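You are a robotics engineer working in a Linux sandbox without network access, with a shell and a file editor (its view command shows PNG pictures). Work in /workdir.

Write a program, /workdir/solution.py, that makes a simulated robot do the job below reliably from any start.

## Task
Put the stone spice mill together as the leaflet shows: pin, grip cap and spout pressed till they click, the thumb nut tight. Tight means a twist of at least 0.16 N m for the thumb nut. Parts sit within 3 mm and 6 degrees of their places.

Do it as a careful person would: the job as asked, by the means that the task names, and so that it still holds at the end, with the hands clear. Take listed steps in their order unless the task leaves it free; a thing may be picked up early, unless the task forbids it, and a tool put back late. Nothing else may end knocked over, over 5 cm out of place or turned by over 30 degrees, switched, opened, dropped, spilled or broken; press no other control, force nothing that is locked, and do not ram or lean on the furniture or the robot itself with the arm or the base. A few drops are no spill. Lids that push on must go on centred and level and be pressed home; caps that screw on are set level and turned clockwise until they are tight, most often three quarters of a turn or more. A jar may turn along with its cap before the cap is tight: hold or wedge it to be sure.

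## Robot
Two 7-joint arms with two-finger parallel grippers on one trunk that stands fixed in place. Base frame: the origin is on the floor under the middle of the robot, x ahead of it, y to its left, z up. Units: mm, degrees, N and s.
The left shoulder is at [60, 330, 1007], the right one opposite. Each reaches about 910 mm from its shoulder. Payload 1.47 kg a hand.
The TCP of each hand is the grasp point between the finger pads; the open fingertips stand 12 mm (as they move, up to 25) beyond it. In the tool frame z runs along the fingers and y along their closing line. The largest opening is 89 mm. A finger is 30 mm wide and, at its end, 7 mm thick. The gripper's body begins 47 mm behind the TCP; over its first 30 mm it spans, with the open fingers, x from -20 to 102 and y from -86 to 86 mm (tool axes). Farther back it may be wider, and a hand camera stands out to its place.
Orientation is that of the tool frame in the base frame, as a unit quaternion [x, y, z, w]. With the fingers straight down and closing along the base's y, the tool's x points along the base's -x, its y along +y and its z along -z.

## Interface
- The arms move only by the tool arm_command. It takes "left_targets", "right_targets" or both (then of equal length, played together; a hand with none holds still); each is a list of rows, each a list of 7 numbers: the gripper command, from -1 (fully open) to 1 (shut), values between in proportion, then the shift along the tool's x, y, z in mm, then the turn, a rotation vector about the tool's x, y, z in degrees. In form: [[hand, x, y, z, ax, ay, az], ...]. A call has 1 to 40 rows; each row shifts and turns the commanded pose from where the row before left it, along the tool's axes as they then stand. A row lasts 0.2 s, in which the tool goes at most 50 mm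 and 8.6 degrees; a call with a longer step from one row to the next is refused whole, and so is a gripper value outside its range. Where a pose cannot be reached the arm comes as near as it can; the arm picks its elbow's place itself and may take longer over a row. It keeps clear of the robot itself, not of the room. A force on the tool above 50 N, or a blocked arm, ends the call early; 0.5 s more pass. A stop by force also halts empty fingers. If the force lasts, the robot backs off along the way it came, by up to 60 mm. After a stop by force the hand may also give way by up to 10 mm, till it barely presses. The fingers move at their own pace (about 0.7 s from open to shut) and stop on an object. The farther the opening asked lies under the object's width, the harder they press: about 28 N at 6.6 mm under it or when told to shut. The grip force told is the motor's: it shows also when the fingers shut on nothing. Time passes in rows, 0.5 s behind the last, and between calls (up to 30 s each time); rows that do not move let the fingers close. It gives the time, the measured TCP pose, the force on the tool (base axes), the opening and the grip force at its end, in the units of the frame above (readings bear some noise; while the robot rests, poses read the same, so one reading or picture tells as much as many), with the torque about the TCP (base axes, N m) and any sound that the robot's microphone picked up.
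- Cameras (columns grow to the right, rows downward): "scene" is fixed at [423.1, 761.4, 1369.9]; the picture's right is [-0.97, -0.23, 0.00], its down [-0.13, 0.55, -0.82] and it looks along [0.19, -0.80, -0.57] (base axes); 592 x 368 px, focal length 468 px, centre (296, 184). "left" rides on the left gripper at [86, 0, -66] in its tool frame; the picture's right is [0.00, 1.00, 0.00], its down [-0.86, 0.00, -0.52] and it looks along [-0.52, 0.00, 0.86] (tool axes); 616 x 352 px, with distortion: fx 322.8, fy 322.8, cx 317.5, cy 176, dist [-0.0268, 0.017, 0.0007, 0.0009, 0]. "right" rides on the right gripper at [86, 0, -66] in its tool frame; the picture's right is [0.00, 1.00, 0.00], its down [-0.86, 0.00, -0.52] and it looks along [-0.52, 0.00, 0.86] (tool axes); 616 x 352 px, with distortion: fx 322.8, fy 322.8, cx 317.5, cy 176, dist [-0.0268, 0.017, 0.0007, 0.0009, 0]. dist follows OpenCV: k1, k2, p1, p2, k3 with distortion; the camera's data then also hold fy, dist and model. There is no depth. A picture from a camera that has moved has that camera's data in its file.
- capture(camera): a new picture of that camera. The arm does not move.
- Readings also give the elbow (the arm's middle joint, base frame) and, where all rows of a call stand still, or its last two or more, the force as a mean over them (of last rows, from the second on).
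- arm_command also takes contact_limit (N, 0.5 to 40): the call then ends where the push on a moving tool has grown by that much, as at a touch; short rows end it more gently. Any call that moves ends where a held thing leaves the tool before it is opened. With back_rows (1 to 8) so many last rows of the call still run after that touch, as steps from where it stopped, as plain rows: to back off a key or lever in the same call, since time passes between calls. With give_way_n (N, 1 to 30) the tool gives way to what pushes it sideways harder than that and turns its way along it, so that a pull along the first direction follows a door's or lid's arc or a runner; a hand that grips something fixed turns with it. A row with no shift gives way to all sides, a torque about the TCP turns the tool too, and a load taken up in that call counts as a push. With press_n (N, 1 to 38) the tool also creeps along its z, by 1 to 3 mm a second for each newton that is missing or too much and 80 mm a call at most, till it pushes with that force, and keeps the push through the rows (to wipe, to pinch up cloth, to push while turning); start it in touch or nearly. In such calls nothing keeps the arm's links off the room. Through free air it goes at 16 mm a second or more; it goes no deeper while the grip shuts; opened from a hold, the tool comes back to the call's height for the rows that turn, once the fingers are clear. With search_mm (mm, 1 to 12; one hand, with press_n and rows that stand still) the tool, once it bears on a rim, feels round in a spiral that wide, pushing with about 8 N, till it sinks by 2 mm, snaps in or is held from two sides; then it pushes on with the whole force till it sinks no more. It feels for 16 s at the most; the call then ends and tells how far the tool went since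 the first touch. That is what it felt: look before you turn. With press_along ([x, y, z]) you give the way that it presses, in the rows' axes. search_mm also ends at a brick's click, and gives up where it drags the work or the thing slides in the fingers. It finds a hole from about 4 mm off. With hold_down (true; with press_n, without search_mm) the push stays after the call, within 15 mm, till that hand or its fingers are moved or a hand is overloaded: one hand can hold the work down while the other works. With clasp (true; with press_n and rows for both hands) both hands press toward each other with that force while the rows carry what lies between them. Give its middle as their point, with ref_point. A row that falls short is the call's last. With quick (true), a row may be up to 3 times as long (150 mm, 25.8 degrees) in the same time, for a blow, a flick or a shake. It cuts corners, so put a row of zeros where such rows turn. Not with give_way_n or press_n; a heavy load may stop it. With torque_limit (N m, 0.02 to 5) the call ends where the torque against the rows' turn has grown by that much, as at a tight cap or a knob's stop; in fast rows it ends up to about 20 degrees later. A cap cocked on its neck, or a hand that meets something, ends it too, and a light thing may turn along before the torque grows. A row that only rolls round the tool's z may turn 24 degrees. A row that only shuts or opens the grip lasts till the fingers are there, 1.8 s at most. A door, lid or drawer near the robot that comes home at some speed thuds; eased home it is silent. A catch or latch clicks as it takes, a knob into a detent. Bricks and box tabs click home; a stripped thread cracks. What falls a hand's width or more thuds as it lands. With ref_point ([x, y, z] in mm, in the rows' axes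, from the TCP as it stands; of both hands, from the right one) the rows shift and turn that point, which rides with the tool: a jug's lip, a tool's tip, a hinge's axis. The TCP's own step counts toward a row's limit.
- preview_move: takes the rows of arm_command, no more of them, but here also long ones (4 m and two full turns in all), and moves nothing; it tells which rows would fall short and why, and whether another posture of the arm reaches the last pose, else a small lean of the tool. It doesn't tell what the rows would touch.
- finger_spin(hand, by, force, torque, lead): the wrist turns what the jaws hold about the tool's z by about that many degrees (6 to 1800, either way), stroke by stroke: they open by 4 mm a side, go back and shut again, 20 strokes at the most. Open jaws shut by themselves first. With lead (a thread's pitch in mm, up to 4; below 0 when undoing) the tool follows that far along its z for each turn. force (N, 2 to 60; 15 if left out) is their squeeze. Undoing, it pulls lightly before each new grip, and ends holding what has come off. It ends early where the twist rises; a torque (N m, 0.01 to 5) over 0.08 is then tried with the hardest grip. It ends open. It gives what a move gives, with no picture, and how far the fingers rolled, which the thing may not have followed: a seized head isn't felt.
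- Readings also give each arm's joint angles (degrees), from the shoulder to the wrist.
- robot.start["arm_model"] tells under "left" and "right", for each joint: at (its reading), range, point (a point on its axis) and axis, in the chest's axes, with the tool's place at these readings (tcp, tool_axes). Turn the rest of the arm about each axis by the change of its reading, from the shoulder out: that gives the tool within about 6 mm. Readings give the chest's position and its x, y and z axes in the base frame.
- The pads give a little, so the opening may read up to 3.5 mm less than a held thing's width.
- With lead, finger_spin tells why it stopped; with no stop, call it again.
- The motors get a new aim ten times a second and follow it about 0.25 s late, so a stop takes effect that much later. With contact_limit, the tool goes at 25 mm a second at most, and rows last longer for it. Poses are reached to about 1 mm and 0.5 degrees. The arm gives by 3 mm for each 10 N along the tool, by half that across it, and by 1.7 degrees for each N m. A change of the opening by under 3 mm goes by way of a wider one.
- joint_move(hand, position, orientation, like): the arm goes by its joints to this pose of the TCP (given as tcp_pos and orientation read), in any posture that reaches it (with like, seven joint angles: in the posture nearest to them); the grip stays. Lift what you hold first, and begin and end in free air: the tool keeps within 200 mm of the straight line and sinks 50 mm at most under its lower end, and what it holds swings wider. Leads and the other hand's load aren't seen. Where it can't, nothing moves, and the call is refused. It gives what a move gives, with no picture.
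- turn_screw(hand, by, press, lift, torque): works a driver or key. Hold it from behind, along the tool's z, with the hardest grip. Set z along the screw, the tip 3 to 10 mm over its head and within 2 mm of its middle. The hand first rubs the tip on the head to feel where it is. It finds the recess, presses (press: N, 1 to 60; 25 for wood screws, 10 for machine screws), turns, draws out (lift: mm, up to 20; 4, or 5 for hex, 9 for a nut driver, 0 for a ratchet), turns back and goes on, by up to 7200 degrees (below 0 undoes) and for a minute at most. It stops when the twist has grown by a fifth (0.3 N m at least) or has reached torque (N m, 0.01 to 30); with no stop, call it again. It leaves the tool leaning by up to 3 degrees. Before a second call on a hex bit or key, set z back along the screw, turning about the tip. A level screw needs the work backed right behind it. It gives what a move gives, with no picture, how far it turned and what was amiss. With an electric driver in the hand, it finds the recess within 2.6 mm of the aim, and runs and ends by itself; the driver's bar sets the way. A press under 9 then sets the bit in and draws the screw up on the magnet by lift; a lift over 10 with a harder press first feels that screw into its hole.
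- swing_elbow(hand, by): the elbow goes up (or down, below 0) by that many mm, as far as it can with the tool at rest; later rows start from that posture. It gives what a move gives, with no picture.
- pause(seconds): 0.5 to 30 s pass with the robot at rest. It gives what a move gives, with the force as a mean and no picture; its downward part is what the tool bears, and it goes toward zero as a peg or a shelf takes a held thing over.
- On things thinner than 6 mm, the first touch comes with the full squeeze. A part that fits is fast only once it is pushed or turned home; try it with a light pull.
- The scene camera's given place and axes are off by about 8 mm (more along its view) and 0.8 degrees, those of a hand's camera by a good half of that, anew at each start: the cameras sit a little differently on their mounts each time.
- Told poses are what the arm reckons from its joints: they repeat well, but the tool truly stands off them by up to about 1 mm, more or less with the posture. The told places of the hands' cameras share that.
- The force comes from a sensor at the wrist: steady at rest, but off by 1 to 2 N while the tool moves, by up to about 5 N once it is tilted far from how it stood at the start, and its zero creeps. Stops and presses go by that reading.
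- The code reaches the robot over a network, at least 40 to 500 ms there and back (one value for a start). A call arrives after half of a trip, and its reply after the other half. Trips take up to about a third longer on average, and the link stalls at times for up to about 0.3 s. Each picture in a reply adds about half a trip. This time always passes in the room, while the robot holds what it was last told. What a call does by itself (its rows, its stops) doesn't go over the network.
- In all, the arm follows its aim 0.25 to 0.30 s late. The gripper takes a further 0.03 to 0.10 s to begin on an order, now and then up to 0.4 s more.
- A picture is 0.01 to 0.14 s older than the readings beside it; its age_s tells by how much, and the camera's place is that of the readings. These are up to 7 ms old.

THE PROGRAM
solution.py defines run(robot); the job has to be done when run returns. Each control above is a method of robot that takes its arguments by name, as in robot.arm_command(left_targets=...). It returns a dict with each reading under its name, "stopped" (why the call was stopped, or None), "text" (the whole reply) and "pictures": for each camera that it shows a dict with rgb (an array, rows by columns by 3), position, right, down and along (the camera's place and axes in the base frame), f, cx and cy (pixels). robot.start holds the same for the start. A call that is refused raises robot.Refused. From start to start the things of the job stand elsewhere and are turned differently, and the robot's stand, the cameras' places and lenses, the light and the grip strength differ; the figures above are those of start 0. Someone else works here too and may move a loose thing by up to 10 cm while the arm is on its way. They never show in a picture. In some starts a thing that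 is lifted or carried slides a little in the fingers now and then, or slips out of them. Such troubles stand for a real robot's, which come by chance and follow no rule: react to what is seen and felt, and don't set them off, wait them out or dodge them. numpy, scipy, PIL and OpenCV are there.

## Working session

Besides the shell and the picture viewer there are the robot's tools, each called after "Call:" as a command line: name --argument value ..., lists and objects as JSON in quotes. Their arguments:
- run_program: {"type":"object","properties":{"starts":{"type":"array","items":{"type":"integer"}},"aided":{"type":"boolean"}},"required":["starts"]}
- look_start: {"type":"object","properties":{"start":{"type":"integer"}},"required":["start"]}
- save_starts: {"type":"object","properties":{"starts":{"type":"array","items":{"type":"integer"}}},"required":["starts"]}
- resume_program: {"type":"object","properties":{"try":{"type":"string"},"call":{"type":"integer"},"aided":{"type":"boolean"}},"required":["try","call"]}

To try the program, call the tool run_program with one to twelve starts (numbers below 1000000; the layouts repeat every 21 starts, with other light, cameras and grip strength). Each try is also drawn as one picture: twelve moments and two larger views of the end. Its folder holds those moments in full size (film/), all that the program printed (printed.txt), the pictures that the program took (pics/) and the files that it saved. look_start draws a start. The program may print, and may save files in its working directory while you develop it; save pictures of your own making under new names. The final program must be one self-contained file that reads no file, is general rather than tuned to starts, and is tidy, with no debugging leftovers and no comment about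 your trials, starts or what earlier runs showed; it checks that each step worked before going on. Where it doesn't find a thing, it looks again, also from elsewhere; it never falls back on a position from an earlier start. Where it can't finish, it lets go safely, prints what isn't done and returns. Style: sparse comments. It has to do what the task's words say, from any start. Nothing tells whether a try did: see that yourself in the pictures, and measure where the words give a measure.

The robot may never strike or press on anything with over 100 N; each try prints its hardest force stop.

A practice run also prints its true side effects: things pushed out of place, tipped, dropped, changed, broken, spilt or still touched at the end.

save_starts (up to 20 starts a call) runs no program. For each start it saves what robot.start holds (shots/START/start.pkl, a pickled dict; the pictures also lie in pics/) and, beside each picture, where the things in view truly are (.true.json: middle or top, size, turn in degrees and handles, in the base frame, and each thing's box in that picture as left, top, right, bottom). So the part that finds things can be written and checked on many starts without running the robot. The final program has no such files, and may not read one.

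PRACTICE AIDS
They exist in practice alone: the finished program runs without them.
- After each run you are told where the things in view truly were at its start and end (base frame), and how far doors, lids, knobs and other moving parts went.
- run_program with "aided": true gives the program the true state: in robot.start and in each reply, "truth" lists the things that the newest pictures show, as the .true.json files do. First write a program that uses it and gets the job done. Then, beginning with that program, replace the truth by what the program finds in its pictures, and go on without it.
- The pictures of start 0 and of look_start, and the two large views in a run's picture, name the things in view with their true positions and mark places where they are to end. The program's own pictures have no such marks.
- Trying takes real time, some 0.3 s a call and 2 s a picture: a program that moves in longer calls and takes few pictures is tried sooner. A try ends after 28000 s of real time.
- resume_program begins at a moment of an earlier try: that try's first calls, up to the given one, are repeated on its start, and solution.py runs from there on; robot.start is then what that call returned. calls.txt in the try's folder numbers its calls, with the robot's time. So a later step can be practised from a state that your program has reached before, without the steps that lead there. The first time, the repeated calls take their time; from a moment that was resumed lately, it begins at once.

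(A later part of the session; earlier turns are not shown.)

```bash
cd /workdir/dev; ls -la; wc -l *.py; cat build.sh; cat 10_geom.py
```

```text
total 260
drwxr-xr-x 3 agent agent  4096 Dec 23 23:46 .
drwxr-xr-x 8 agent agent  4096 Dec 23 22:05 ..
-rw-r--r-- 1 agent agent 11866 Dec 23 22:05 10_geom.py
-rw-r--r-- 1 agent agent 13291 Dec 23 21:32 20_sight.py
-rw-r--r-- 1 agent agent  3413 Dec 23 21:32 22_shapes.py
-rw-r--r-- 1 agent agent 15447 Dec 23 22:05 24_scene.py
-rw-r--r-- 1 agent agent  8788 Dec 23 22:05 30_hand.py
-rw-r--r-- 1 agent agent  6386 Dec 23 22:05 40_plan.py
-rw-r--r-- 1 agent agent 18626 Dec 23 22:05 50_job.py
-rw-r--r-- 1 agent agent  3239 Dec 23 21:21 ba.json
-rw-r--r-- 1 agent agent  2798 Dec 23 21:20 ba.py
-rw-r--r-- 1 agent agent  2217 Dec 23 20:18 base0.py
-rwxr-xr-x 1 agent agent   171 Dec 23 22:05 build.sh
-rw-r--r-- 1 agent agent   861 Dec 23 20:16 c1.py
-rw-r--r-- 1 agent agent   602 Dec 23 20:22 c2.py
-rw-r--r-- 1 agent agent  2784 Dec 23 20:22 c3.py
-rw-r--r-- 1 agent agent   336 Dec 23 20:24 c4.py
-rw-r--r-- 1 agent agent   501 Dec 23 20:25 c5.py
-rw-r--r-- 1 agent agent  3241 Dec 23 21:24 cal.json
-rw-r--r-- 1 agent agent  2371 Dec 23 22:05 dbg.py
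-rw-r--r-- 1 agent agent  4373 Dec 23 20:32 ex1.py
-rw-r--r-- 1 agent agent  1824 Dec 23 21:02 ex2.py
-rw-r--r-- 1 agent agent  2132 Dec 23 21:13 ex3.py
-rw-r--r-- 1 agent agent  3579 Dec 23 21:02 exh.py
-rw-r--r-- 1 agent agent  2615 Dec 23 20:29 feas.py
-rw-r--r-- 1 agent agent  1107 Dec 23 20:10 k1.py
-rw-r--r-- 1 agent agent  2434 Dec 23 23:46 lib.py
-rw-r--r-- 1 agent agent   706 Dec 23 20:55 mont.py
-rw-r--r-- 1 agent agent  2784 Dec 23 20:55 off.py
drwxr-xr-x 2 agent agent  4096 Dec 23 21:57 old
-rw-r--r-- 1 agent agent  2845 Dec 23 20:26 prof.py
-rw-r--r-- 1 agent agent   498 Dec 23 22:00 pw.py
-rw-r--r-- 1 agent agent   441 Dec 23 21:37 sv.py
-rw-r--r-- 1 agent agent   491 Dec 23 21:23 t1.py
-rw-r--r-- 1 agent agent  1179 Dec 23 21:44 t10.py
-rw-r--r-- 1 agent agent  1137 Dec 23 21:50 t11.py
-rw-r--r-- 1 agent agent   880 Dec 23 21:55 t12.py
-rw-r--r-- 1 agent agent   731 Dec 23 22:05 t13.py
-rw-r--r-- 1 agent agent  1456 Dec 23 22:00 t14.py
-rw-r--r-- 1 agent agent   259 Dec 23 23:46 t15.py
-rw-r--r-- 1 agent agent  4733 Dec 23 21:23 t2.py
-rw-r--r-- 1 agent agent  1884 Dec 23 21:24 t3.py
-rw-r--r-- 1 agent agent  1719 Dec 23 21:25 t4.py
-rw-r--r-- 1 agent agent  2002 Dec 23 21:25 t5.py
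-rw-r--r-- 1 agent agent  1992 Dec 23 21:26 t6.py
-rw-r--r-- 1 agent agent   451 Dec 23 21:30 t7.py
-rw-r--r-- 1 agent agent  1363 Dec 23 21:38 t8.py
-rw-r--r-- 1 agent agent   469 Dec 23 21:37 t9.py
   286 10_geom.py
   259 20_sight.py
    52 22_shapes.py
   277 24_scene.py
   181 30_hand.py
   123 40_plan.py
   370 50_job.py
    48 ba.py
    53 base0.py
    13 c1.py
     9 c2.py
    48 c3.py
     4 c4.py
     8 c5.py
    35 dbg.py
    74 ex1.py
    28 ex2.py
    43 ex3.py
    57 exh.py
    53 feas.py
    21 k1.py
    38 lib.py
    12 mont.py
    38 off.py
    32 prof.py
    10 pw.py
     9 sv.py
     7 t1.py
    20 t10.py
    21 t11.py
    16 t12.py
    17 t13.py
    20 t14.py
     6 t15.py
    64 t2.py
    29 t3.py
    30 t4.py
    32 t5.py
    25 t6.py
     8 t7.py
    16 t8.py
     7 t9.py
  2499 total
#!/bin/bash
cd /workdir/dev; cat [0-9][0-9]_*.py dbg.py $1 > ../solution.py; python3 -m py_compile ../solution.py && python3 -m pyflakes ../solution.py 2>/dev/null | head
"""Assembles the stone spice mill in the order of its leaflet."""
import re
from collections import namedtuple
from contextlib import suppress
from functools import cached_property, lru_cache
from itertools import combinations, product
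from operator import itemgetter

import cv2
import numpy as np
from scipy.spatial.transform import Rotation

UP = np.array([0.0, 0.0, 1.0])
FULL_OPEN = 89.0
EASY_SPAN, FULL_SPAN = 638.0, 645.0
STILL = [0.0] * 6
first = itemgetter(0)

# Solids are upright prisms: x, y, half length, half width, corner radius, top.
# Each thing's origin is the middle of its foot; the mill's is on its pivot, x toward the spout.
SOLIDS = {
    "base": [(35, 0, 125, 90, 0, 17.5), (0, 0, 0, 0, 86, 100), (0, 0, 0, 0, 62, 104), (118, 0, 0, 0, 31, 22.5)],
    "rest": [(0, 0, 95, 20, 0, 6), (-75, 0, 20, 20, 0, 26), (-5, 0, 6, 20, 0, 13), (60, 0, 6, 20, 0, 13)],
    "pin": [(0, 0, 0, 0, 5, 76)],
    "spacer": [(0, 0, 0, 0, 10, 16)],
    "stone": [(0, 0, 0, 0, 60, 26.5), (0, -45, 0, 0, 4, 97)],
    "bar": [(0, 0, 30, 7.3, 0, 20)],
    "steel": [(0, 0, 0, 0, 13, 4)],
    "nut": [(0, 0, 0, 0, 13.5, 19)],
    "leather": [(0, 0, 0, 0, 13, 5)],
    "grip": [(0, 0, 0, 0, 11, 55)],
    "cap": [(0, 0, 0, 0, 11, 19)],
    "cup": [(0, 0, 0, 0, 26, 36)],
    "sieve": [(0, 0, 0, 0, 28, 21)],
    "spout": [(0, 0, 24.5, 19, 0, 18)],
    "leaflet": [(0, 12.5 * k, 210, 8, 0, 22 * k + 14) for k in range(13)],
}

# The leaflet's steps: what a part goes on, its place there, and how far it goes down to that place.
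SEATS = {
    "pin": ("base", (0, 0, 82), 22), "spacer": ("base", (0, 0, 104), 54), "stone": ("base", (0, 0, 104), 54),
    "bar": ("base", (0, 0, 120), 38), "steel": ("base", (0, 0, 140), 18), "nut": ("base", (0, 0, 152), 6),
    "leather": ("stone", (0, -45, 26.4), 71), "grip": ("stone", (0, -45, 31.2), 66), "cap": ("stone", (0, -45, 87), 10),
    "cup": ("base", (118, 0, 18), 5), "sieve": ("cup", (0, 0, 29.2), 7), "spout": ("base", (90, 0, 82), 18),
}
ON_REST = {"pin": (-75, 0, 5), "steel": (-5, 0, 13), "leather": (60, 0, 13)}
KEYED = {"base": 360, "rest": 360, "stone": 360, "bar": 180, "spout": 360}
TITLES = {
    "pin": "pivot pin", "spacer": "brass spacer", "stone": "top stone", "bar": "drive bar", "steel": "steel washer",
    "nut": "thumb nut", "leather": "leather washer", "grip": "mill grip", "cap": "grip cap", "cup": "flour cup",
    "sieve": "flour sieve", "spout": "flour spout", "base": "mill", "rest": "parts rest", "leaflet": "leaflet",
}

# Ways to hold a part: its width, the place of the fingertips on it, the headings allowed, and a penalty.
ANY, LENGTHWISE = None, (0, 180)
HOLDS = {
    "pin": [(10, (0, 0, 31), ANY, 0), (10, (0, 0, 45), ANY, 3)],
    "spacer": [(19.5, (0, 0, 3.5), ANY, 0)],
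    "stone": [(8, (0, -45, z), (off, off + 180), abs(off) / 5 + (z > 40)) for z in (38, 55) for off in (0, 8, -8, 15, -15)],
    "bar": [(14.5, (0, 0, 13), LENGTHWISE, 0), (60, (0, 0, 13), (90, 270), 4)],
    "steel": [(26, (0, 0, -2.5), ANY, 0), (26, (0, 0, 1.2), ANY, 8)],
    "nut": [(27, (0, 0, 5), ANY, 0)],
    "leather": [(26, (0, 0, -2.5), ANY, 0), (26, (0, 0, 1.2), ANY, 8)],
    "grip": [(22, (0, 0, 22), ANY, 0), (22, (0, 0, 42), ANY, 3)],
    "cap": [(22, (0, 0, 3.5), ANY, 0)],
    "cup": [(52, (0, 0, 14), ANY, 0), (52, (0, 0, 22), ANY, 1), (52, (0, 0, 28), ANY, 4)],
    "sieve": [(56, (0, 0, 8), ANY, 0), (56, (0, 0, 13), ANY, 2)],
    "spout": [(38, (x, 0, z), LENGTHWISE, (x - 8) / 4 + (z > 4)) for x in (8, 13, 18, 22) for z in (4, 9)],
}


def unit(v):
    v = np.asarray(v, float)
    return v / np.linalg.norm(v, axis=-1, keepdims=True)


def wrap(angle, period=360):
    return (angle + period / 2) % period - period / 2


def spin(degrees):
    c, s = np.cos(np.radians(degrees)), np.sin(np.radians(degrees))
    return np.array([[c, -s, 0], [s, c, 0], [0, 0, 1]])


def turn(vector):
    return cv2.Rodrigues(np.radians(np.asarray(vector, float)))[0]


def turn_of(matrix):
    return Rotation.from_matrix(matrix).as_rotvec(degrees=True)


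def attitude(heading, lean):
    """Fingers down, leaning toward the heading, with the camera ahead of them."""
    c, s = np.cos(np.radians(lean)), np.sin(np.radians(lean))
    return spin(heading) @ np.array([[c, 0, s], [0, -1, 0], [s, 0, -c]])


class Frame:
    def __init__(self, p=(0, 0, 0), R=np.eye(3)):
        self.p, self.R = np.array(p, float), R

    def __matmul__(self, other):
        if isinstance(other, Frame):
            return Frame(self.R @ other.p + self.p, self.R @ other.R)
        return np.asarray(other, float) @ self.R.T + self.p

    def __add__(self, shift):
        return Frame(self.p + shift, self.R)

    def __sub__(self, shift):
        return Frame(self.p - shift, self.R)

    @property
    def inverse(self):
        return Frame(-self.R.T @ self.p, self.R.T)

    @property
    def yaw(self):
        return np.degrees(np.arctan2(self.R[1, 0], self.R[0, 0]))

    @property
    def heading(self):
        return np.degrees(np.arctan2(self.R[0, 1], -self.R[1, 1]))

    @property
    def tilt(self):
        return np.degrees(np.arccos(np.clip(self.R[2, 2], -1, 1)))


def fingertip(width):
    return np.sqrt(54.7 ** 2 - (width / 2 - 9.5) ** 2) - 30


def hand_boxes(width):
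    """One half of the hand in tool axes: x, y and z ranges, the room it needs, a sampling step."""
    y, tip = width / 2, fingertip(width)
    return [
        (-15.5, 15.5, y, y + 6.5, tip - 38.5, tip, 0, 4),
        (-8, 8, y + 6.5, y + 13, tip - 42, tip - 6, 0.5, 6),
        (-14, 14, y + 2, y + 19, -48, tip - 38, 1.5, 7),
        (-8, 8, y + 17, y + 34, -70, tip - 48, 2, 8),
        (-8, 8, y + 32, y + 50, -80, tip - 57, 2, 9),
        (-28, 28, 0, 53, -80, -44, 3, 8),
        (-37, 37, 0, 53, -190, -80, 6, 16),
        (-58, -30, 0, 25, -117, -80, 4, 9),
        (74, 110, 0, 14, -98, -62, 5, 10),
    ]


@lru_cache(maxsize=None)
def hand_balls(width):
    balls = []
    for *ranges, room, step in hand_boxes(width):
        lo, hi = np.array(ranges[0::2]), np.array(ranges[1::2])
        axes = [np.linspace(a, b, int(np.ceil((b - a) / step)) + 1) for a, b in zip(lo, hi)]
        grid = np.stack(np.meshgrid(*axes), -1).reshape(-1, 3)
        grid = grid[(np.isclose(grid, lo) | np.isclose(grid, hi)).any(1)]
        if room == 0:
            grid[(abs(grid[:, 0]) > 15) & (grid[:, 2] > hi[2] - 1)] *= [0.93, 1, (hi[2] - 1.1) / hi[2]]
        balls += [np.c_[grid * [1, side, 1], np.full(len(grid), room)] for side in (1, -1)]
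    return np.vstack(balls)


@lru_cache(maxsize=None)
def part_balls(name):
    rings = []
    for x, y, hx, hy, r, top in SOLIDS[name]:
        a = np.radians(np.arange(5, 360, 10 if r > 20 else 30))
        px, py = x + np.sign(np.cos(a)) * hx + r * np.cos(a), y + np.sign(np.sin(a)) * hy + r * np.sin(a)
        rings += [np.c_[px, py, np.full(len(a), z), np.full(len(a), 5)] for z in (0, top)]
    return np.vstack(rings)


def wrist_of(tool, shoulder):
    """The wrist's middle, the point where it meets the tool's axis, and its joint's axis."""
    z = tool.R[:, 2]
    foot = tool.p - 247 * z
    out = unit((foot - shoulder) * [1, 1, 0]) + 0.3 * UP
    out = unit(out - z * (out @ z))
    return foot - 76 * out, foot, np.cross(z, out)


def arm_balls(tool, shoulder):
    wrist, foot, across = wrist_of(tool, shoulder)
    back = unit(shoulder - wrist)
    z = tool.R[:, 2]
    return np.array([[*(foot + 40 * z), 48], [*foot, 52], [*wrist, 72], [*(wrist + 50 * across), 66],
                     [*(wrist - 50 * across), 66], [*(wrist + 80 * back), 62], [*(wrist + 160 * back), 55]])


class World:
    """The things on the table, by name, and how far a hand stays from them."""

    def __init__(self, table_z):
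        self.table_z = table_z
        self.things, self.carriers, self.last_seen = {}, {}, {}
        self.corners = None

    def inset(self, points):
        """How far places lie inside the table's edge."""
        sides = (self.corners - np.roll(self.corners, 1, 0))[:2]
        offsets = (np.asarray(points)[..., :2] - self.corners.mean(0)) @ unit(sides).T
        return (np.linalg.norm(sides, axis=1) / 2 - np.abs(offsets)).min(-1)

    def put(self, name, at):
        """Gives a thing a new frame; what sits on it moves along."""
        if name in self.things:
            change = at @ self.things[name].inverse
            for rider in [part for part, carrier in self.carriers.items() if carrier == name]:
                self.put(rider, change @ self.things[rider])
        self.things[name] = at

    def take(self, name):
        self.carriers.pop(name, None)
        self.last_seen[name] = self.things.pop(name).p

    def seat(self, name):
        carrier, place, _ = SEATS[name]
        return Frame(self.things[carrier] @ place, self.things["stone" if name == "bar" else carrier].R)

    def solids(self, skip=()):
        rows = []
        for name, at in self.things.items():
            if name in skip:
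                continue
            if at.tilt > 20 and name != "leaflet":
                reach = max(s[5] for s in SOLIDS[name]) / 2
                middle = at @ [0, 0, reach]
                width = SOLIDS[name][0][2] + SOLIDS[name][0][4]
                rows.append((*middle[:2], 0, 0, 0, np.hypot(reach, width), middle[2] + width))
                continue
            for x, y, hx, hy, r, top in SOLIDS[name]:
                rows.append((*(at.p + spin(at.yaw) @ [x, y, 0])[:2], np.radians(at.yaw), hx, hy, r, at.p[2] + top))
        return np.array(rows, float).reshape(-1, 7)

    def side_gap(self, point, solids):
        return min((outside(point[None], solid)[0] for solid in solids), default=np.inf)

    def gap(self, balls, solids):
        floor = balls[:, 2] - balls[:, 3]
        least = floor.min() - self.table_z
        solids = solids[solids[:, 6] + 25 > floor.min()]
        if not len(solids):
            return least
        balls = balls[floor < solids[:, 6].max() + 25]
        middle = (balls[:, :2].max(0) + balls[:, :2].min(0)) / 2
        span = (np.hypot(*(balls[:, :2] - middle).T) + balls[:, 3]).max() + 25
        near = np.hypot(*(solids[:, :2] - middle).T) < span + np.hypot(solids[:, 3], solids[:, 4]) + solids[:, 5]
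        for solid in solids[near]:
            side, over = outside(balls, solid), balls[:, 2] - solid[6]
            apart = np.where((side > 0) & (over > 0), np.hypot(side, over), np.maximum(side, over))
            least = min(least, (apart - balls[:, 3]).min())
        return least

    def overhang(self, balls):
        """How deep a hand dips beyond the table's edge, where things stand that are not known."""
        beyond = balls[:, 3] - self.inset(balls)
        return max(0, (np.minimum(1.5 * (beyond - 35), 135) - (balls[:, 2] - balls[:, 3] - self.table_z)).max())


def outside(points, solid):
    """The level distance of points from a prism's side."""
    x, y, yaw, hx, hy, r, _ = solid
    dx, dy, c, s = points[:, 0] - x, points[:, 1] - y, np.cos(yaw), np.sin(yaw)
    u, v = np.abs(c * dx + s * dy) - hx, np.abs(c * dy - s * dx) - hy
    return np.hypot(np.maximum(u, 0), np.maximum(v, 0)) + np.minimum(np.maximum(u, v), 0) - r


def carried(frame, balls):
    return np.c_[frame @ balls[:, :3], balls[:, 3]]


def grasp_at(point, width, heading, lean):
    """The tool's pose whose pads cover the upright line through a point, and reach down to that point."""
    R = attitude(heading, lean)
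    corner = R @ [-12, 0, fingertip(width) - 3.5] - 3.5 * UP
    ahead = np.interp(lean, [0, 5, 10, 20, 45], [12, 11, 7, 4, 2]) * spin(heading)[:, 0]
    return Frame(point - ahead - corner, R)


def centred(hold, planned, point):
    """A part's frame in the tool once the pads have squared it and pushed it to their middle."""
    R = turn(np.degrees(np.cross(hold.R @ planned.R[1], [0, 1, 0]))) @ hold.R
    return Frame((hold @ point) * [1, 0, 1] - R @ point, R)
```

```bash
cd /workdir/dev; cat 20_sight.py 22_shapes.py
```

```text
class Shape:
    """A solid of turned profiles (x, y, [(r, z), ...]) and boxes, less the cuts."""

    def __init__(self, *pieces, cuts=(), step=1.5):
        self.pieces = [(piece, self.raster(piece, -1), True) for piece in pieces]
        self.pieces += [(piece, self.raster(piece, 1), False) for piece in cuts]
        points, tangents, bodies, self.walls = [], [], [], []
        for piece, _, solid in self.pieces:
            if len(piece) == 3:
                x, y, profile = piece
                for r, z in profile:
                    a = np.linspace(0, 2 * np.pi, int(np.clip(2 * np.pi * r / step, 16, 140)) if r else 0, endpoint=False)
                    points.append(np.c_[x + r * np.cos(a), y + r * np.sin(a), np.full(len(a), z)])
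                    tangents.append(np.c_[-np.sin(a), np.cos(a), 0 * a])
                bodies.append(np.vstack(points[-len(profile):]))
                self.walls += [(x, y, *a, *b) for a, b in zip(profile, profile[1:])
                               if solid and a[0] and b[1] - a[1] > max(2.5, 2 * abs(b[0] - a[0]))]
                continue
            corners = np.array(list(product(*zip(piece[0::2], piece[1::2]))), float)
            bodies.append(np.vstack([stations(a, b, 20) for a, b in combinations(corners, 2)] + [corners]))
            for a, b in combinations(corners, 2):
                if np.count_nonzero(a != b) == 1:
                    along = stations(a, b, step)
                    points.append(along)
                    tangents.append(np.tile(unit(b - a), (len(along), 1)))
        points, tangents = np.vstack(points), np.vstack(tangents)
        around = np.array(list(product((-1, 1), repeat=3))) * 0.75
        filled = self.inside(points[:, None] + around).sum(1)
        crease = (filled > 0) & (filled < 8) & (filled != 4) | (filled == 0) & self.inside(points[:, None] + 2 * around).any(1)
        self.points, self.tangents, self.step = points[crease], tangents[crease], step
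        self.low, self.high = self.points.min(0), self.points.max(0)
        self.middle = (self.low + self.high) / 2
        self.bodies = [body for body, (_, _, solid) in zip(bodies, self.pieces) if solid]

    @staticmethod
    def raster(piece, grow):
        if len(piece) != 3:
            return np.reshape(piece, (3, 2)) + 0.2 * grow * np.array([-1, 1])
        outline = np.round((np.array(piece[2]) + [0, 5]) * 8).astype(np.int32)
        grid = cv2.fillPoly(np.zeros(outline.max(0)[::-1] + 8, np.uint8), [outline], 1)
        return (cv2.dilate if grow > 0 else cv2.erode)(grid, np.ones((5, 5), np.uint8)) > 0

    def inside(self, points):
        x, y, z = np.moveaxis(points, -1, 0)
        result = np.zeros(x.shape, bool)
        for piece, grid, solid in self.pieces:
            if len(piece) == 3:
                r = np.minimum(np.hypot(x - piece[0], y - piece[1]) * 8 + 0.5, grid.shape[1] - 1)
                hit = grid[np.clip(z * 8 + 40.5, 0, len(grid) - 1).astype(int), r.astype(int)]
            else:
                hit = ((points > grid[:, 0]) & (points < grid[:, 1])).all(-1)
            result = result | hit if solid else result & ~hit
        return result

    def hides(self, points, eye):
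        rays = unit(eye - points) + 1e-9
        bounds = (np.array([self.low, self.high])[:, None] - points) / rays
        enter, leave = np.maximum(bounds.min(0).max(1), 0.7), bounds.max(0).min(1)
        hidden = leave > enter
        if hidden.any():
            enter, leave = enter[hidden], leave[hidden]
            count = int(np.clip((leave - enter).max() / 1.2, 4, 90))
            t = enter[:, None] + (leave - enter)[:, None] * np.linspace(0, 1, count) ** 1.3
            hidden[hidden] = self.inside(points[hidden, None] + t[..., None] * rays[hidden, None]).any(1)
        return hidden

    def edges(self, eye):
        """The creases and outlines that show from the eye: points and their directions."""
        points, tangents = [self.points], [self.tangents]
        for x, y, r0, z0, r1, z1 in self.walls:
            away = np.hypot(eye[0] - x, eye[1] - y)
            radius = r0 + (r1 - r0) * (eye[2] - z0) / (z1 - z0)
            if away > 1.2 * abs(radius):
                for side in (1, -1):
                    a = np.arctan2(eye[1] - y, eye[0] - x) + side * np.arccos(radius / away)
                    ends = np.array([[x + r * np.cos(a), y + r * np.sin(a), z] for r, z in ((r0, z0), (r1, z1))])
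                    points.append(stations(*ends, self.step))
                    tangents.append(np.tile(unit(ends[1] - ends[0]), (len(points[-1]), 1)))
        points, tangents = np.vstack(points), np.vstack(tangents)
        shown = ~self.hides(points, eye)
        return points[shown], tangents[shown]


def stations(a, b, step):
    count = int(np.clip(np.linalg.norm(b - a) / step, 2, 50))
    return a + (b - a) * (np.arange(count)[:, None] + 0.5) / count


def tube(inner, outer, top, foot=0, x=0, y=0):
    return x, y, [(inner, foot), (outer, foot), (outer, top), (inner, top)]


@lru_cache(maxsize=None)
def finger_shape(width):
    boxes = [(x0, x1, y0, y1, z0, z1) for x0, x1, y0, y1, z0, z1, *_ in hand_boxes(width)[:4]]
    boxes = [(x0 - 1, x1 + 1, *sorted((side * (y0 - 0.8), side * (y1 + 1.5))), z0, z1 + 0.5)
             for x0, x1, y0, y1, z0, z1 in boxes for side in (1, -1)]
    return Shape(*boxes, step=10)


class View:
    """A picture of a hand's camera, with the pose that the hand had."""

    def __init__(self, picture, hand):
        self.hand, self.tool, self.width = hand, hand.tool, hand.width
        self.screens = [(finger_shape(round(self.width)), self.tool)]
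        self.focal = np.array([picture["f"], picture.get("fy", picture["f"])], float)
        self.centre = np.array([picture["cx"], picture["cy"]], float)
        self.dist = np.array(picture.get("dist", np.zeros(5)), float)
        self.rgb = np.ascontiguousarray(picture["rgb"][..., :3], np.float32)
        self.size, self.tones = np.array(self.rgb.shape[1::-1]), {}

    @property
    def eye(self):
        return self.tool @ self.hand.mount

    def bend(self, flat):
        k1, k2, p1, p2, k3 = self.dist
        x, y = flat[..., 0], flat[..., 1]
        rr = np.minimum(x * x + y * y, 3)
        gain = 1 + rr * (k1 + rr * (k2 + rr * k3)) + 2 * p1 * y + 2 * p2 * x
        return np.stack([x * gain + p2 * rr, y * gain + p1 * rr], -1)

    def project(self, points, eye=None):
        seen = (eye or self.eye).inverse @ points
        return self.bend(seen[..., :2] / np.maximum(seen[..., 2:], 1)) * self.focal + self.centre

    def ground(self, pixels, z):
        """Where the rays of these pixels meet a level plane."""
        flat = target = (np.asarray(pixels, float) - self.centre) / self.focal
        for _ in range(4):
            flat = flat + target - self.bend(flat)
        eye = self.eye
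        rays = np.concatenate([flat, np.ones_like(flat[..., :1])], -1) @ eye.R.T
        return eye.p + rays * (z - eye.p[2]) / np.minimum(rays[..., 2:], -0.05)

    def within(self, pixels, margin=3):
        return ((pixels > margin) & (pixels < self.size - 1 - margin)).all(-1)

    def sample(self, image, pixels):
        flat = pixels.astype(np.float32).reshape(len(pixels), -1, 2)
        values = cv2.remap(image, flat, None, cv2.INTER_LINEAR, borderMode=cv2.BORDER_REPLICATE)
        return values.reshape(pixels.shape[:-1] + image.shape[2:])

    def clear(self, points, screens=()):
        shown = self.within(self.project(points))
        for shape, at in [*self.screens, *screens]:
            back = at.inverse
            shown[shown] = ~shape.hides(back @ points[shown], back @ self.eye.p)
        return shown

    def trace(self, at, points, tangents):
        """Pixels of edge points, and the unit normals of the edges there."""
        pixels = self.project(at @ points)
        along = unit(self.project(at @ (points + 0.3 * tangents)) - pixels + 1e-9)
        return pixels, along[:, ::-1] * [1, -1]

    def outline(self, shape, at, screens=()):
        points, tangents = shape.edges(at.inverse @ self.eye.p)
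        steep = np.abs(np.sum(tangents * unit(at.inverse @ self.eye.p - points), 1))
        shown = self.clear(at @ points, screens) & (steep < 0.97)
        return points[shown], tangents[shown]

    def snap(self, pixels, normals, reach):
        """The nearest strong colour step across each edge point, and how clear it is (0 to 1)."""
        offsets = np.arange(-reach - 1.5, reach + 1.6, 0.5)
        across = pixels[:, None] + offsets[:, None] * normals[:, None]
        beside = normals[:, None, ::-1] * [1, -1]
        colours = sum(self.sample(self.rgb, across + k * beside) for k in (-1.2, 0, 1.2)) / 3
        step = np.linalg.norm(colours[:, 4:] - colours[:, :-4], axis=-1)
        offsets, mid = offsets[3:-3], step[:, 1:-1]
        peaks = (mid >= step[:, :-2]) & (mid > step[:, 2:])
        best = (peaks * mid * np.exp(-(offsets / (reach + 0.5)) ** 2)).argmax(1)
        rows = np.arange(len(best))
        a, b, c = (step[rows, best + k] for k in range(3))
        found = offsets[best] + 0.25 * np.clip((a - c) / np.minimum(a - 2 * b + c, -1e-6), -1, 1)
        contrast = b / (colours[rows, best + 3].mean(-1) + 25)
        return pixels + found[:, None] * normals, peaks[rows, best] * np.clip(contrast / 0.3 - 0.2, 0, 1)

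    @cached_property
    def grain(self):
        """Per pixel, how sharp an edge is there, as a vector at twice its normal's angle."""
        soft = np.log(cv2.GaussianBlur(self.rgb, (0, 0), 0.7) + 25)
        gx, gy = (cv2.Sobel(soft, cv2.CV_32F, *d, scale=1 / 8) for d in ((1, 0), (0, 1)))
        xx, yy, xy = (gx * gx).sum(-1), (gy * gy).sum(-1), (gx * gy).sum(-1)
        level = 0.4 * (xx + yy) + cv2.GaussianBlur(xx + yy, (0, 0), 2) + 0.035 ** 2
        return np.dstack([xx - yy, 2 * xy]) / level[..., None]

    def slide(self, pixels, normals, reach):
        """How well the edges lie on the picture's for each shift up to the reach, in pixels."""
        span, total = 2 * reach + 1, np.zeros((2 * reach + 1,) * 2, np.float32)
        corners = np.round(pixels).astype(int) - reach
        low = corners.min(0)
        along, across = np.moveaxis(window(self.grain, low, corners.max(0) + span), -1, 0).copy()
        for (u, v), (x, y) in zip(corners - low, normals.tolist()):
            total += (x * x - y * y) * along[v:v + span, u:u + span] + 2 * x * y * across[v:v + span, u:u + span]
        return total / len(pixels)

    def tone(self, name):
        """Per pixel, how much the colour is that of the named thing (0 to 1)."""
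        low, high, dull, vivid = key = TONES[name]
        if key not in self.tones:
            red, green = np.moveaxis(self.tint - self.hand.table_tint, -1, 0)
            hue, chroma = np.degrees(np.arctan2(green, red)), np.hypot(red, green)
            fit = np.minimum(np.minimum(hue - low, high - hue) / 5, np.minimum(chroma - dull, vivid - chroma) / 0.06)
            self.tones[key] = (np.clip(fit + 0.5, 0, 1) * ~self.fingers).astype(np.float32)
        return self.tones[key]

    @cached_property
    def tint(self):
        return -np.diff(np.log(cv2.GaussianBlur(self.rgb, (0, 0), 0.8) + 8), axis=-1)

    @cached_property
    def fingers(self):
        boxes = [np.array(list(product(*zip(b[0:6:2], b[1:6:2])))) for b in hand_boxes(self.width)[:4]]
        return self.cover([self.tool @ (box * [1, side, 1]) for box in boxes for side in (1, -1)], 2)

    def cover(self, bodies, grow=0):
        """The pixels that these convex bodies, each a set of points, take up."""
        mask, back = np.zeros(self.size[::-1], np.uint8), self.eye.inverse
        for points in bodies:
            points = points[(back @ points)[:, 2] > 15]
            if len(points) > 2:
                cv2.fillConvexPoly(mask, cv2.convexHull(np.round(8 * self.project(points)).astype(np.int32)), 1, shift=3)
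        return swell(mask, grow)


def window(image, low, high):
    """A part of an image, filled with zeros beyond its border."""
    part = np.zeros((*(high - low)[::-1], *image.shape[2:]), np.float32)
    a, b = np.maximum(low, 0), np.minimum(high, image.shape[1::-1])
    if (b > a).all():
        part[a[1] - low[1]:b[1] - low[1], a[0] - low[0]:b[0] - low[0]] = image[a[1]:b[1], a[0]:b[0]]
    return part


def swell(mask, by):
    disc = cv2.getStructuringElement(cv2.MORPH_ELLIPSE, (2 * abs(by) + 1,) * 2)
    return (cv2.dilate if by > 0 else cv2.erode)(mask.astype(np.uint8), disc) > 0


def moved(at, change, pivot=None):
    pivot = pivot or Frame(at.p)
    return pivot @ Frame(change[:3], turn(change[3:])) @ pivot.inverse @ at


def solve(residuals, spreads):
    """The change that best explains the residuals (pixels); spreads tell how far each value may stray."""
    spreads = np.array(spreads, float)
    free, change = np.flatnonzero(spreads), np.zeros(len(spreads))
    base, weights = residuals(change)
    slopes = np.stack([(residuals(0.01 * np.eye(len(change))[k])[0] - base) / 0.01 for k in free], 1)
    for scale in (2, 1, 0.6, 0.5):
        trust = weights / (1 + ((base + slopes @ change[free]) / scale) ** 2) ** 2 / 2
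        normal = slopes.T @ (slopes * trust[:, None]) + np.diag(spreads[free] ** -2)
        change[free] = -np.linalg.solve(normal, slopes.T @ (base * trust))
    return change


TRAY = [(0, 0, [(0, 80), (85.8, 80), (85.8, 100), (82.6, 100), (82.6, 82), (0, 82)]),
        (0, 0, [(5.4, 82), (61.8, 82), (61.8, 101.6), (59.5, 103.6), (5.4, 103.6)])]
SHAPES = {
    "tray": Shape(*TRAY, step=5),
    "base": Shape(*TRAY, (-89.7, 159.6, -89.6, 89.6, 0, 16.5), tube(0, 60, 80, 16.5), tube(27.2, 30.4, 22.5, 16.5, 118),
                  tube(0, 2.2, 91, 82, 75.7, 9), tube(0, 2.2, 91, 82, 75.7, -9),
                  cuts=[(79.5, 90, -21, 21, 82, 110)], step=3),
    "leaflet": Shape((-210, 210, 0, 305, -2, 0), step=8),
    "rest": Shape((-95, 95, -20, 20, 0, 6), (-95, -55, -20, 20, 0, 26), (-11, 1, -20, 20, 0, 13), (54, 66, -20, 20, 0, 13),
                  cuts=[tube(0, 5.5, 26, 5, -75)], step=3),
    "pin": Shape((0, 0, [(0, 0), (5, 0), (5, 62), (4, 62), (4, 75.5), (0, 76)])),
    "spacer": Shape(tube(5.9, 9.7, 15.7)),
    "stone": Shape((0, 0, [(19.9, 0), (59.8, 0), (59.8, 24), (58, 26.4), (19.9, 26.4)]), tube(0, 3.9, 96.5, 26, 0, -45),
                   cuts=[(-31.5, 31.5, -7.8, 7.8, 16, 30)], step=2),
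    "bar": Shape((-29.9, 29.9, -7.2, 7.2, 0, 19.8), cuts=[tube(0, 5.5, 19.8)]),
    "steel": Shape(tube(6.2, 12.9, 3.7)),
    "nut": Shape((0, 0, [(4, 0), (9, 0), (9, 6.5), (13.4, 6.5), (13.4, 16.8), (0, 19), (0, 12), (4, 12)])),
    "leather": Shape(tube(4.8, 12.9, 4.7)),
    "grip": Shape((0, 0, [(5.6, 0), (10, 0), (10.9, 2), (10.9, 53), (10, 55), (5.6, 55)])),
    "cap": Shape((0, 0, [(4.3, 0), (10.8, 0), (10.9, 13.5), (6, 18.7), (0, 18.7), (0, 12), (4.3, 12)])),
    "cup": Shape((0, 0, [(0, 0), (25.7, 0), (25.9, 35.8), (23.8, 35.8), (23.8, 2.8), (0, 2.8)]), step=2),
    "sieve": Shape((0, 0, [(0, 0), (23, 0), (23, 6.6), (27.8, 6.6), (27.8, 20.7), (25.1, 20.7), (25.1, 8.8), (19.5, 8.8),
                           (19.5, 3.2), (0, 3.2)]), step=2),
    "spout": Shape((-24.5, 24.5, -19, 19, 0, 2.7), (-24.5, 24.5, 15.7, 19, 0, 18), (-24.5, 24.5, -19, -15.7, 0, 18),
                   cuts=[tube(0, 3.2, 2.7, 0, -15.7, 9), tube(0, 3.2, 2.7, 0, -15.7, -9)]),
}

# Colours as they differ from the table's: ranges of hue and of chroma.
BRASS, WOOD, GREY = (59, 120, 0.25, 9), (45, 59, 0.36, 9), (10, 70, 0.12, 0.37)
TONES = {
    "tray": BRASS, "base": BRASS, "leaflet": GREY, "rest": WOOD, "pin": GREY, "spacer": BRASS, "stone": GREY, "bar": WOOD,
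    "steel": GREY, "nut": BRASS, "leather": (13, 32, 0.5, 9), "grip": WOOD, "cap": (-15, 17, 0.5, 9), "cup": GREY,
    "sieve": BRASS, "spout": BRASS, "table": (-999, 999, -1, 0.11),
}
FILLS = {"tray": 0.35, "base": 0.15, "leaflet": 0.5, "pin": 0.4, "spacer": 0.5, "steel": 0.45, "leather": 0.6, "cup": 0.45, "sieve": 0.5}

# How a dropped part can lie: the turn that tips it, and the angle after which it looks the same.
ON_SIDE, UPSIDE_DOWN = (0, 90, 0), (180, 0, 0)
FALLS = {
    "pin": [(ON_SIDE, 360)], "spacer": [(ON_SIDE, 180)], "grip": [(ON_SIDE, 180)], "bar": [((90, 0, 0), 180)],
    "spout": [((90, 0, 0), 360), ((-90, 0, 0), 360), (UPSIDE_DOWN, 360)],
    **{name: [(ON_SIDE, 360), (UPSIDE_DOWN, 1)] for name in ("nut", "cap", "cup", "sieve")},
}

# Straight stretches of a finger's outline, from its pad's face and its tip.
FINGER_LINES = [
    ((15.6, 2, -1.4), (15.6, 6, -1.4)), ((15.76, 6.95, -5), (15.76, 6.95, -14)), ((7.7, 13.92, -10), (7.7, 13.92, -24)),
    ((-10, 0, -0.6), (10, 0, -0.6)), ((-14.8, 0.06, -5), (-14.8, 0.06, -22)),
]
MOUNT = Frame([86, 0, -66], turn([0, -31.1, 0]) @ spin(90))
```

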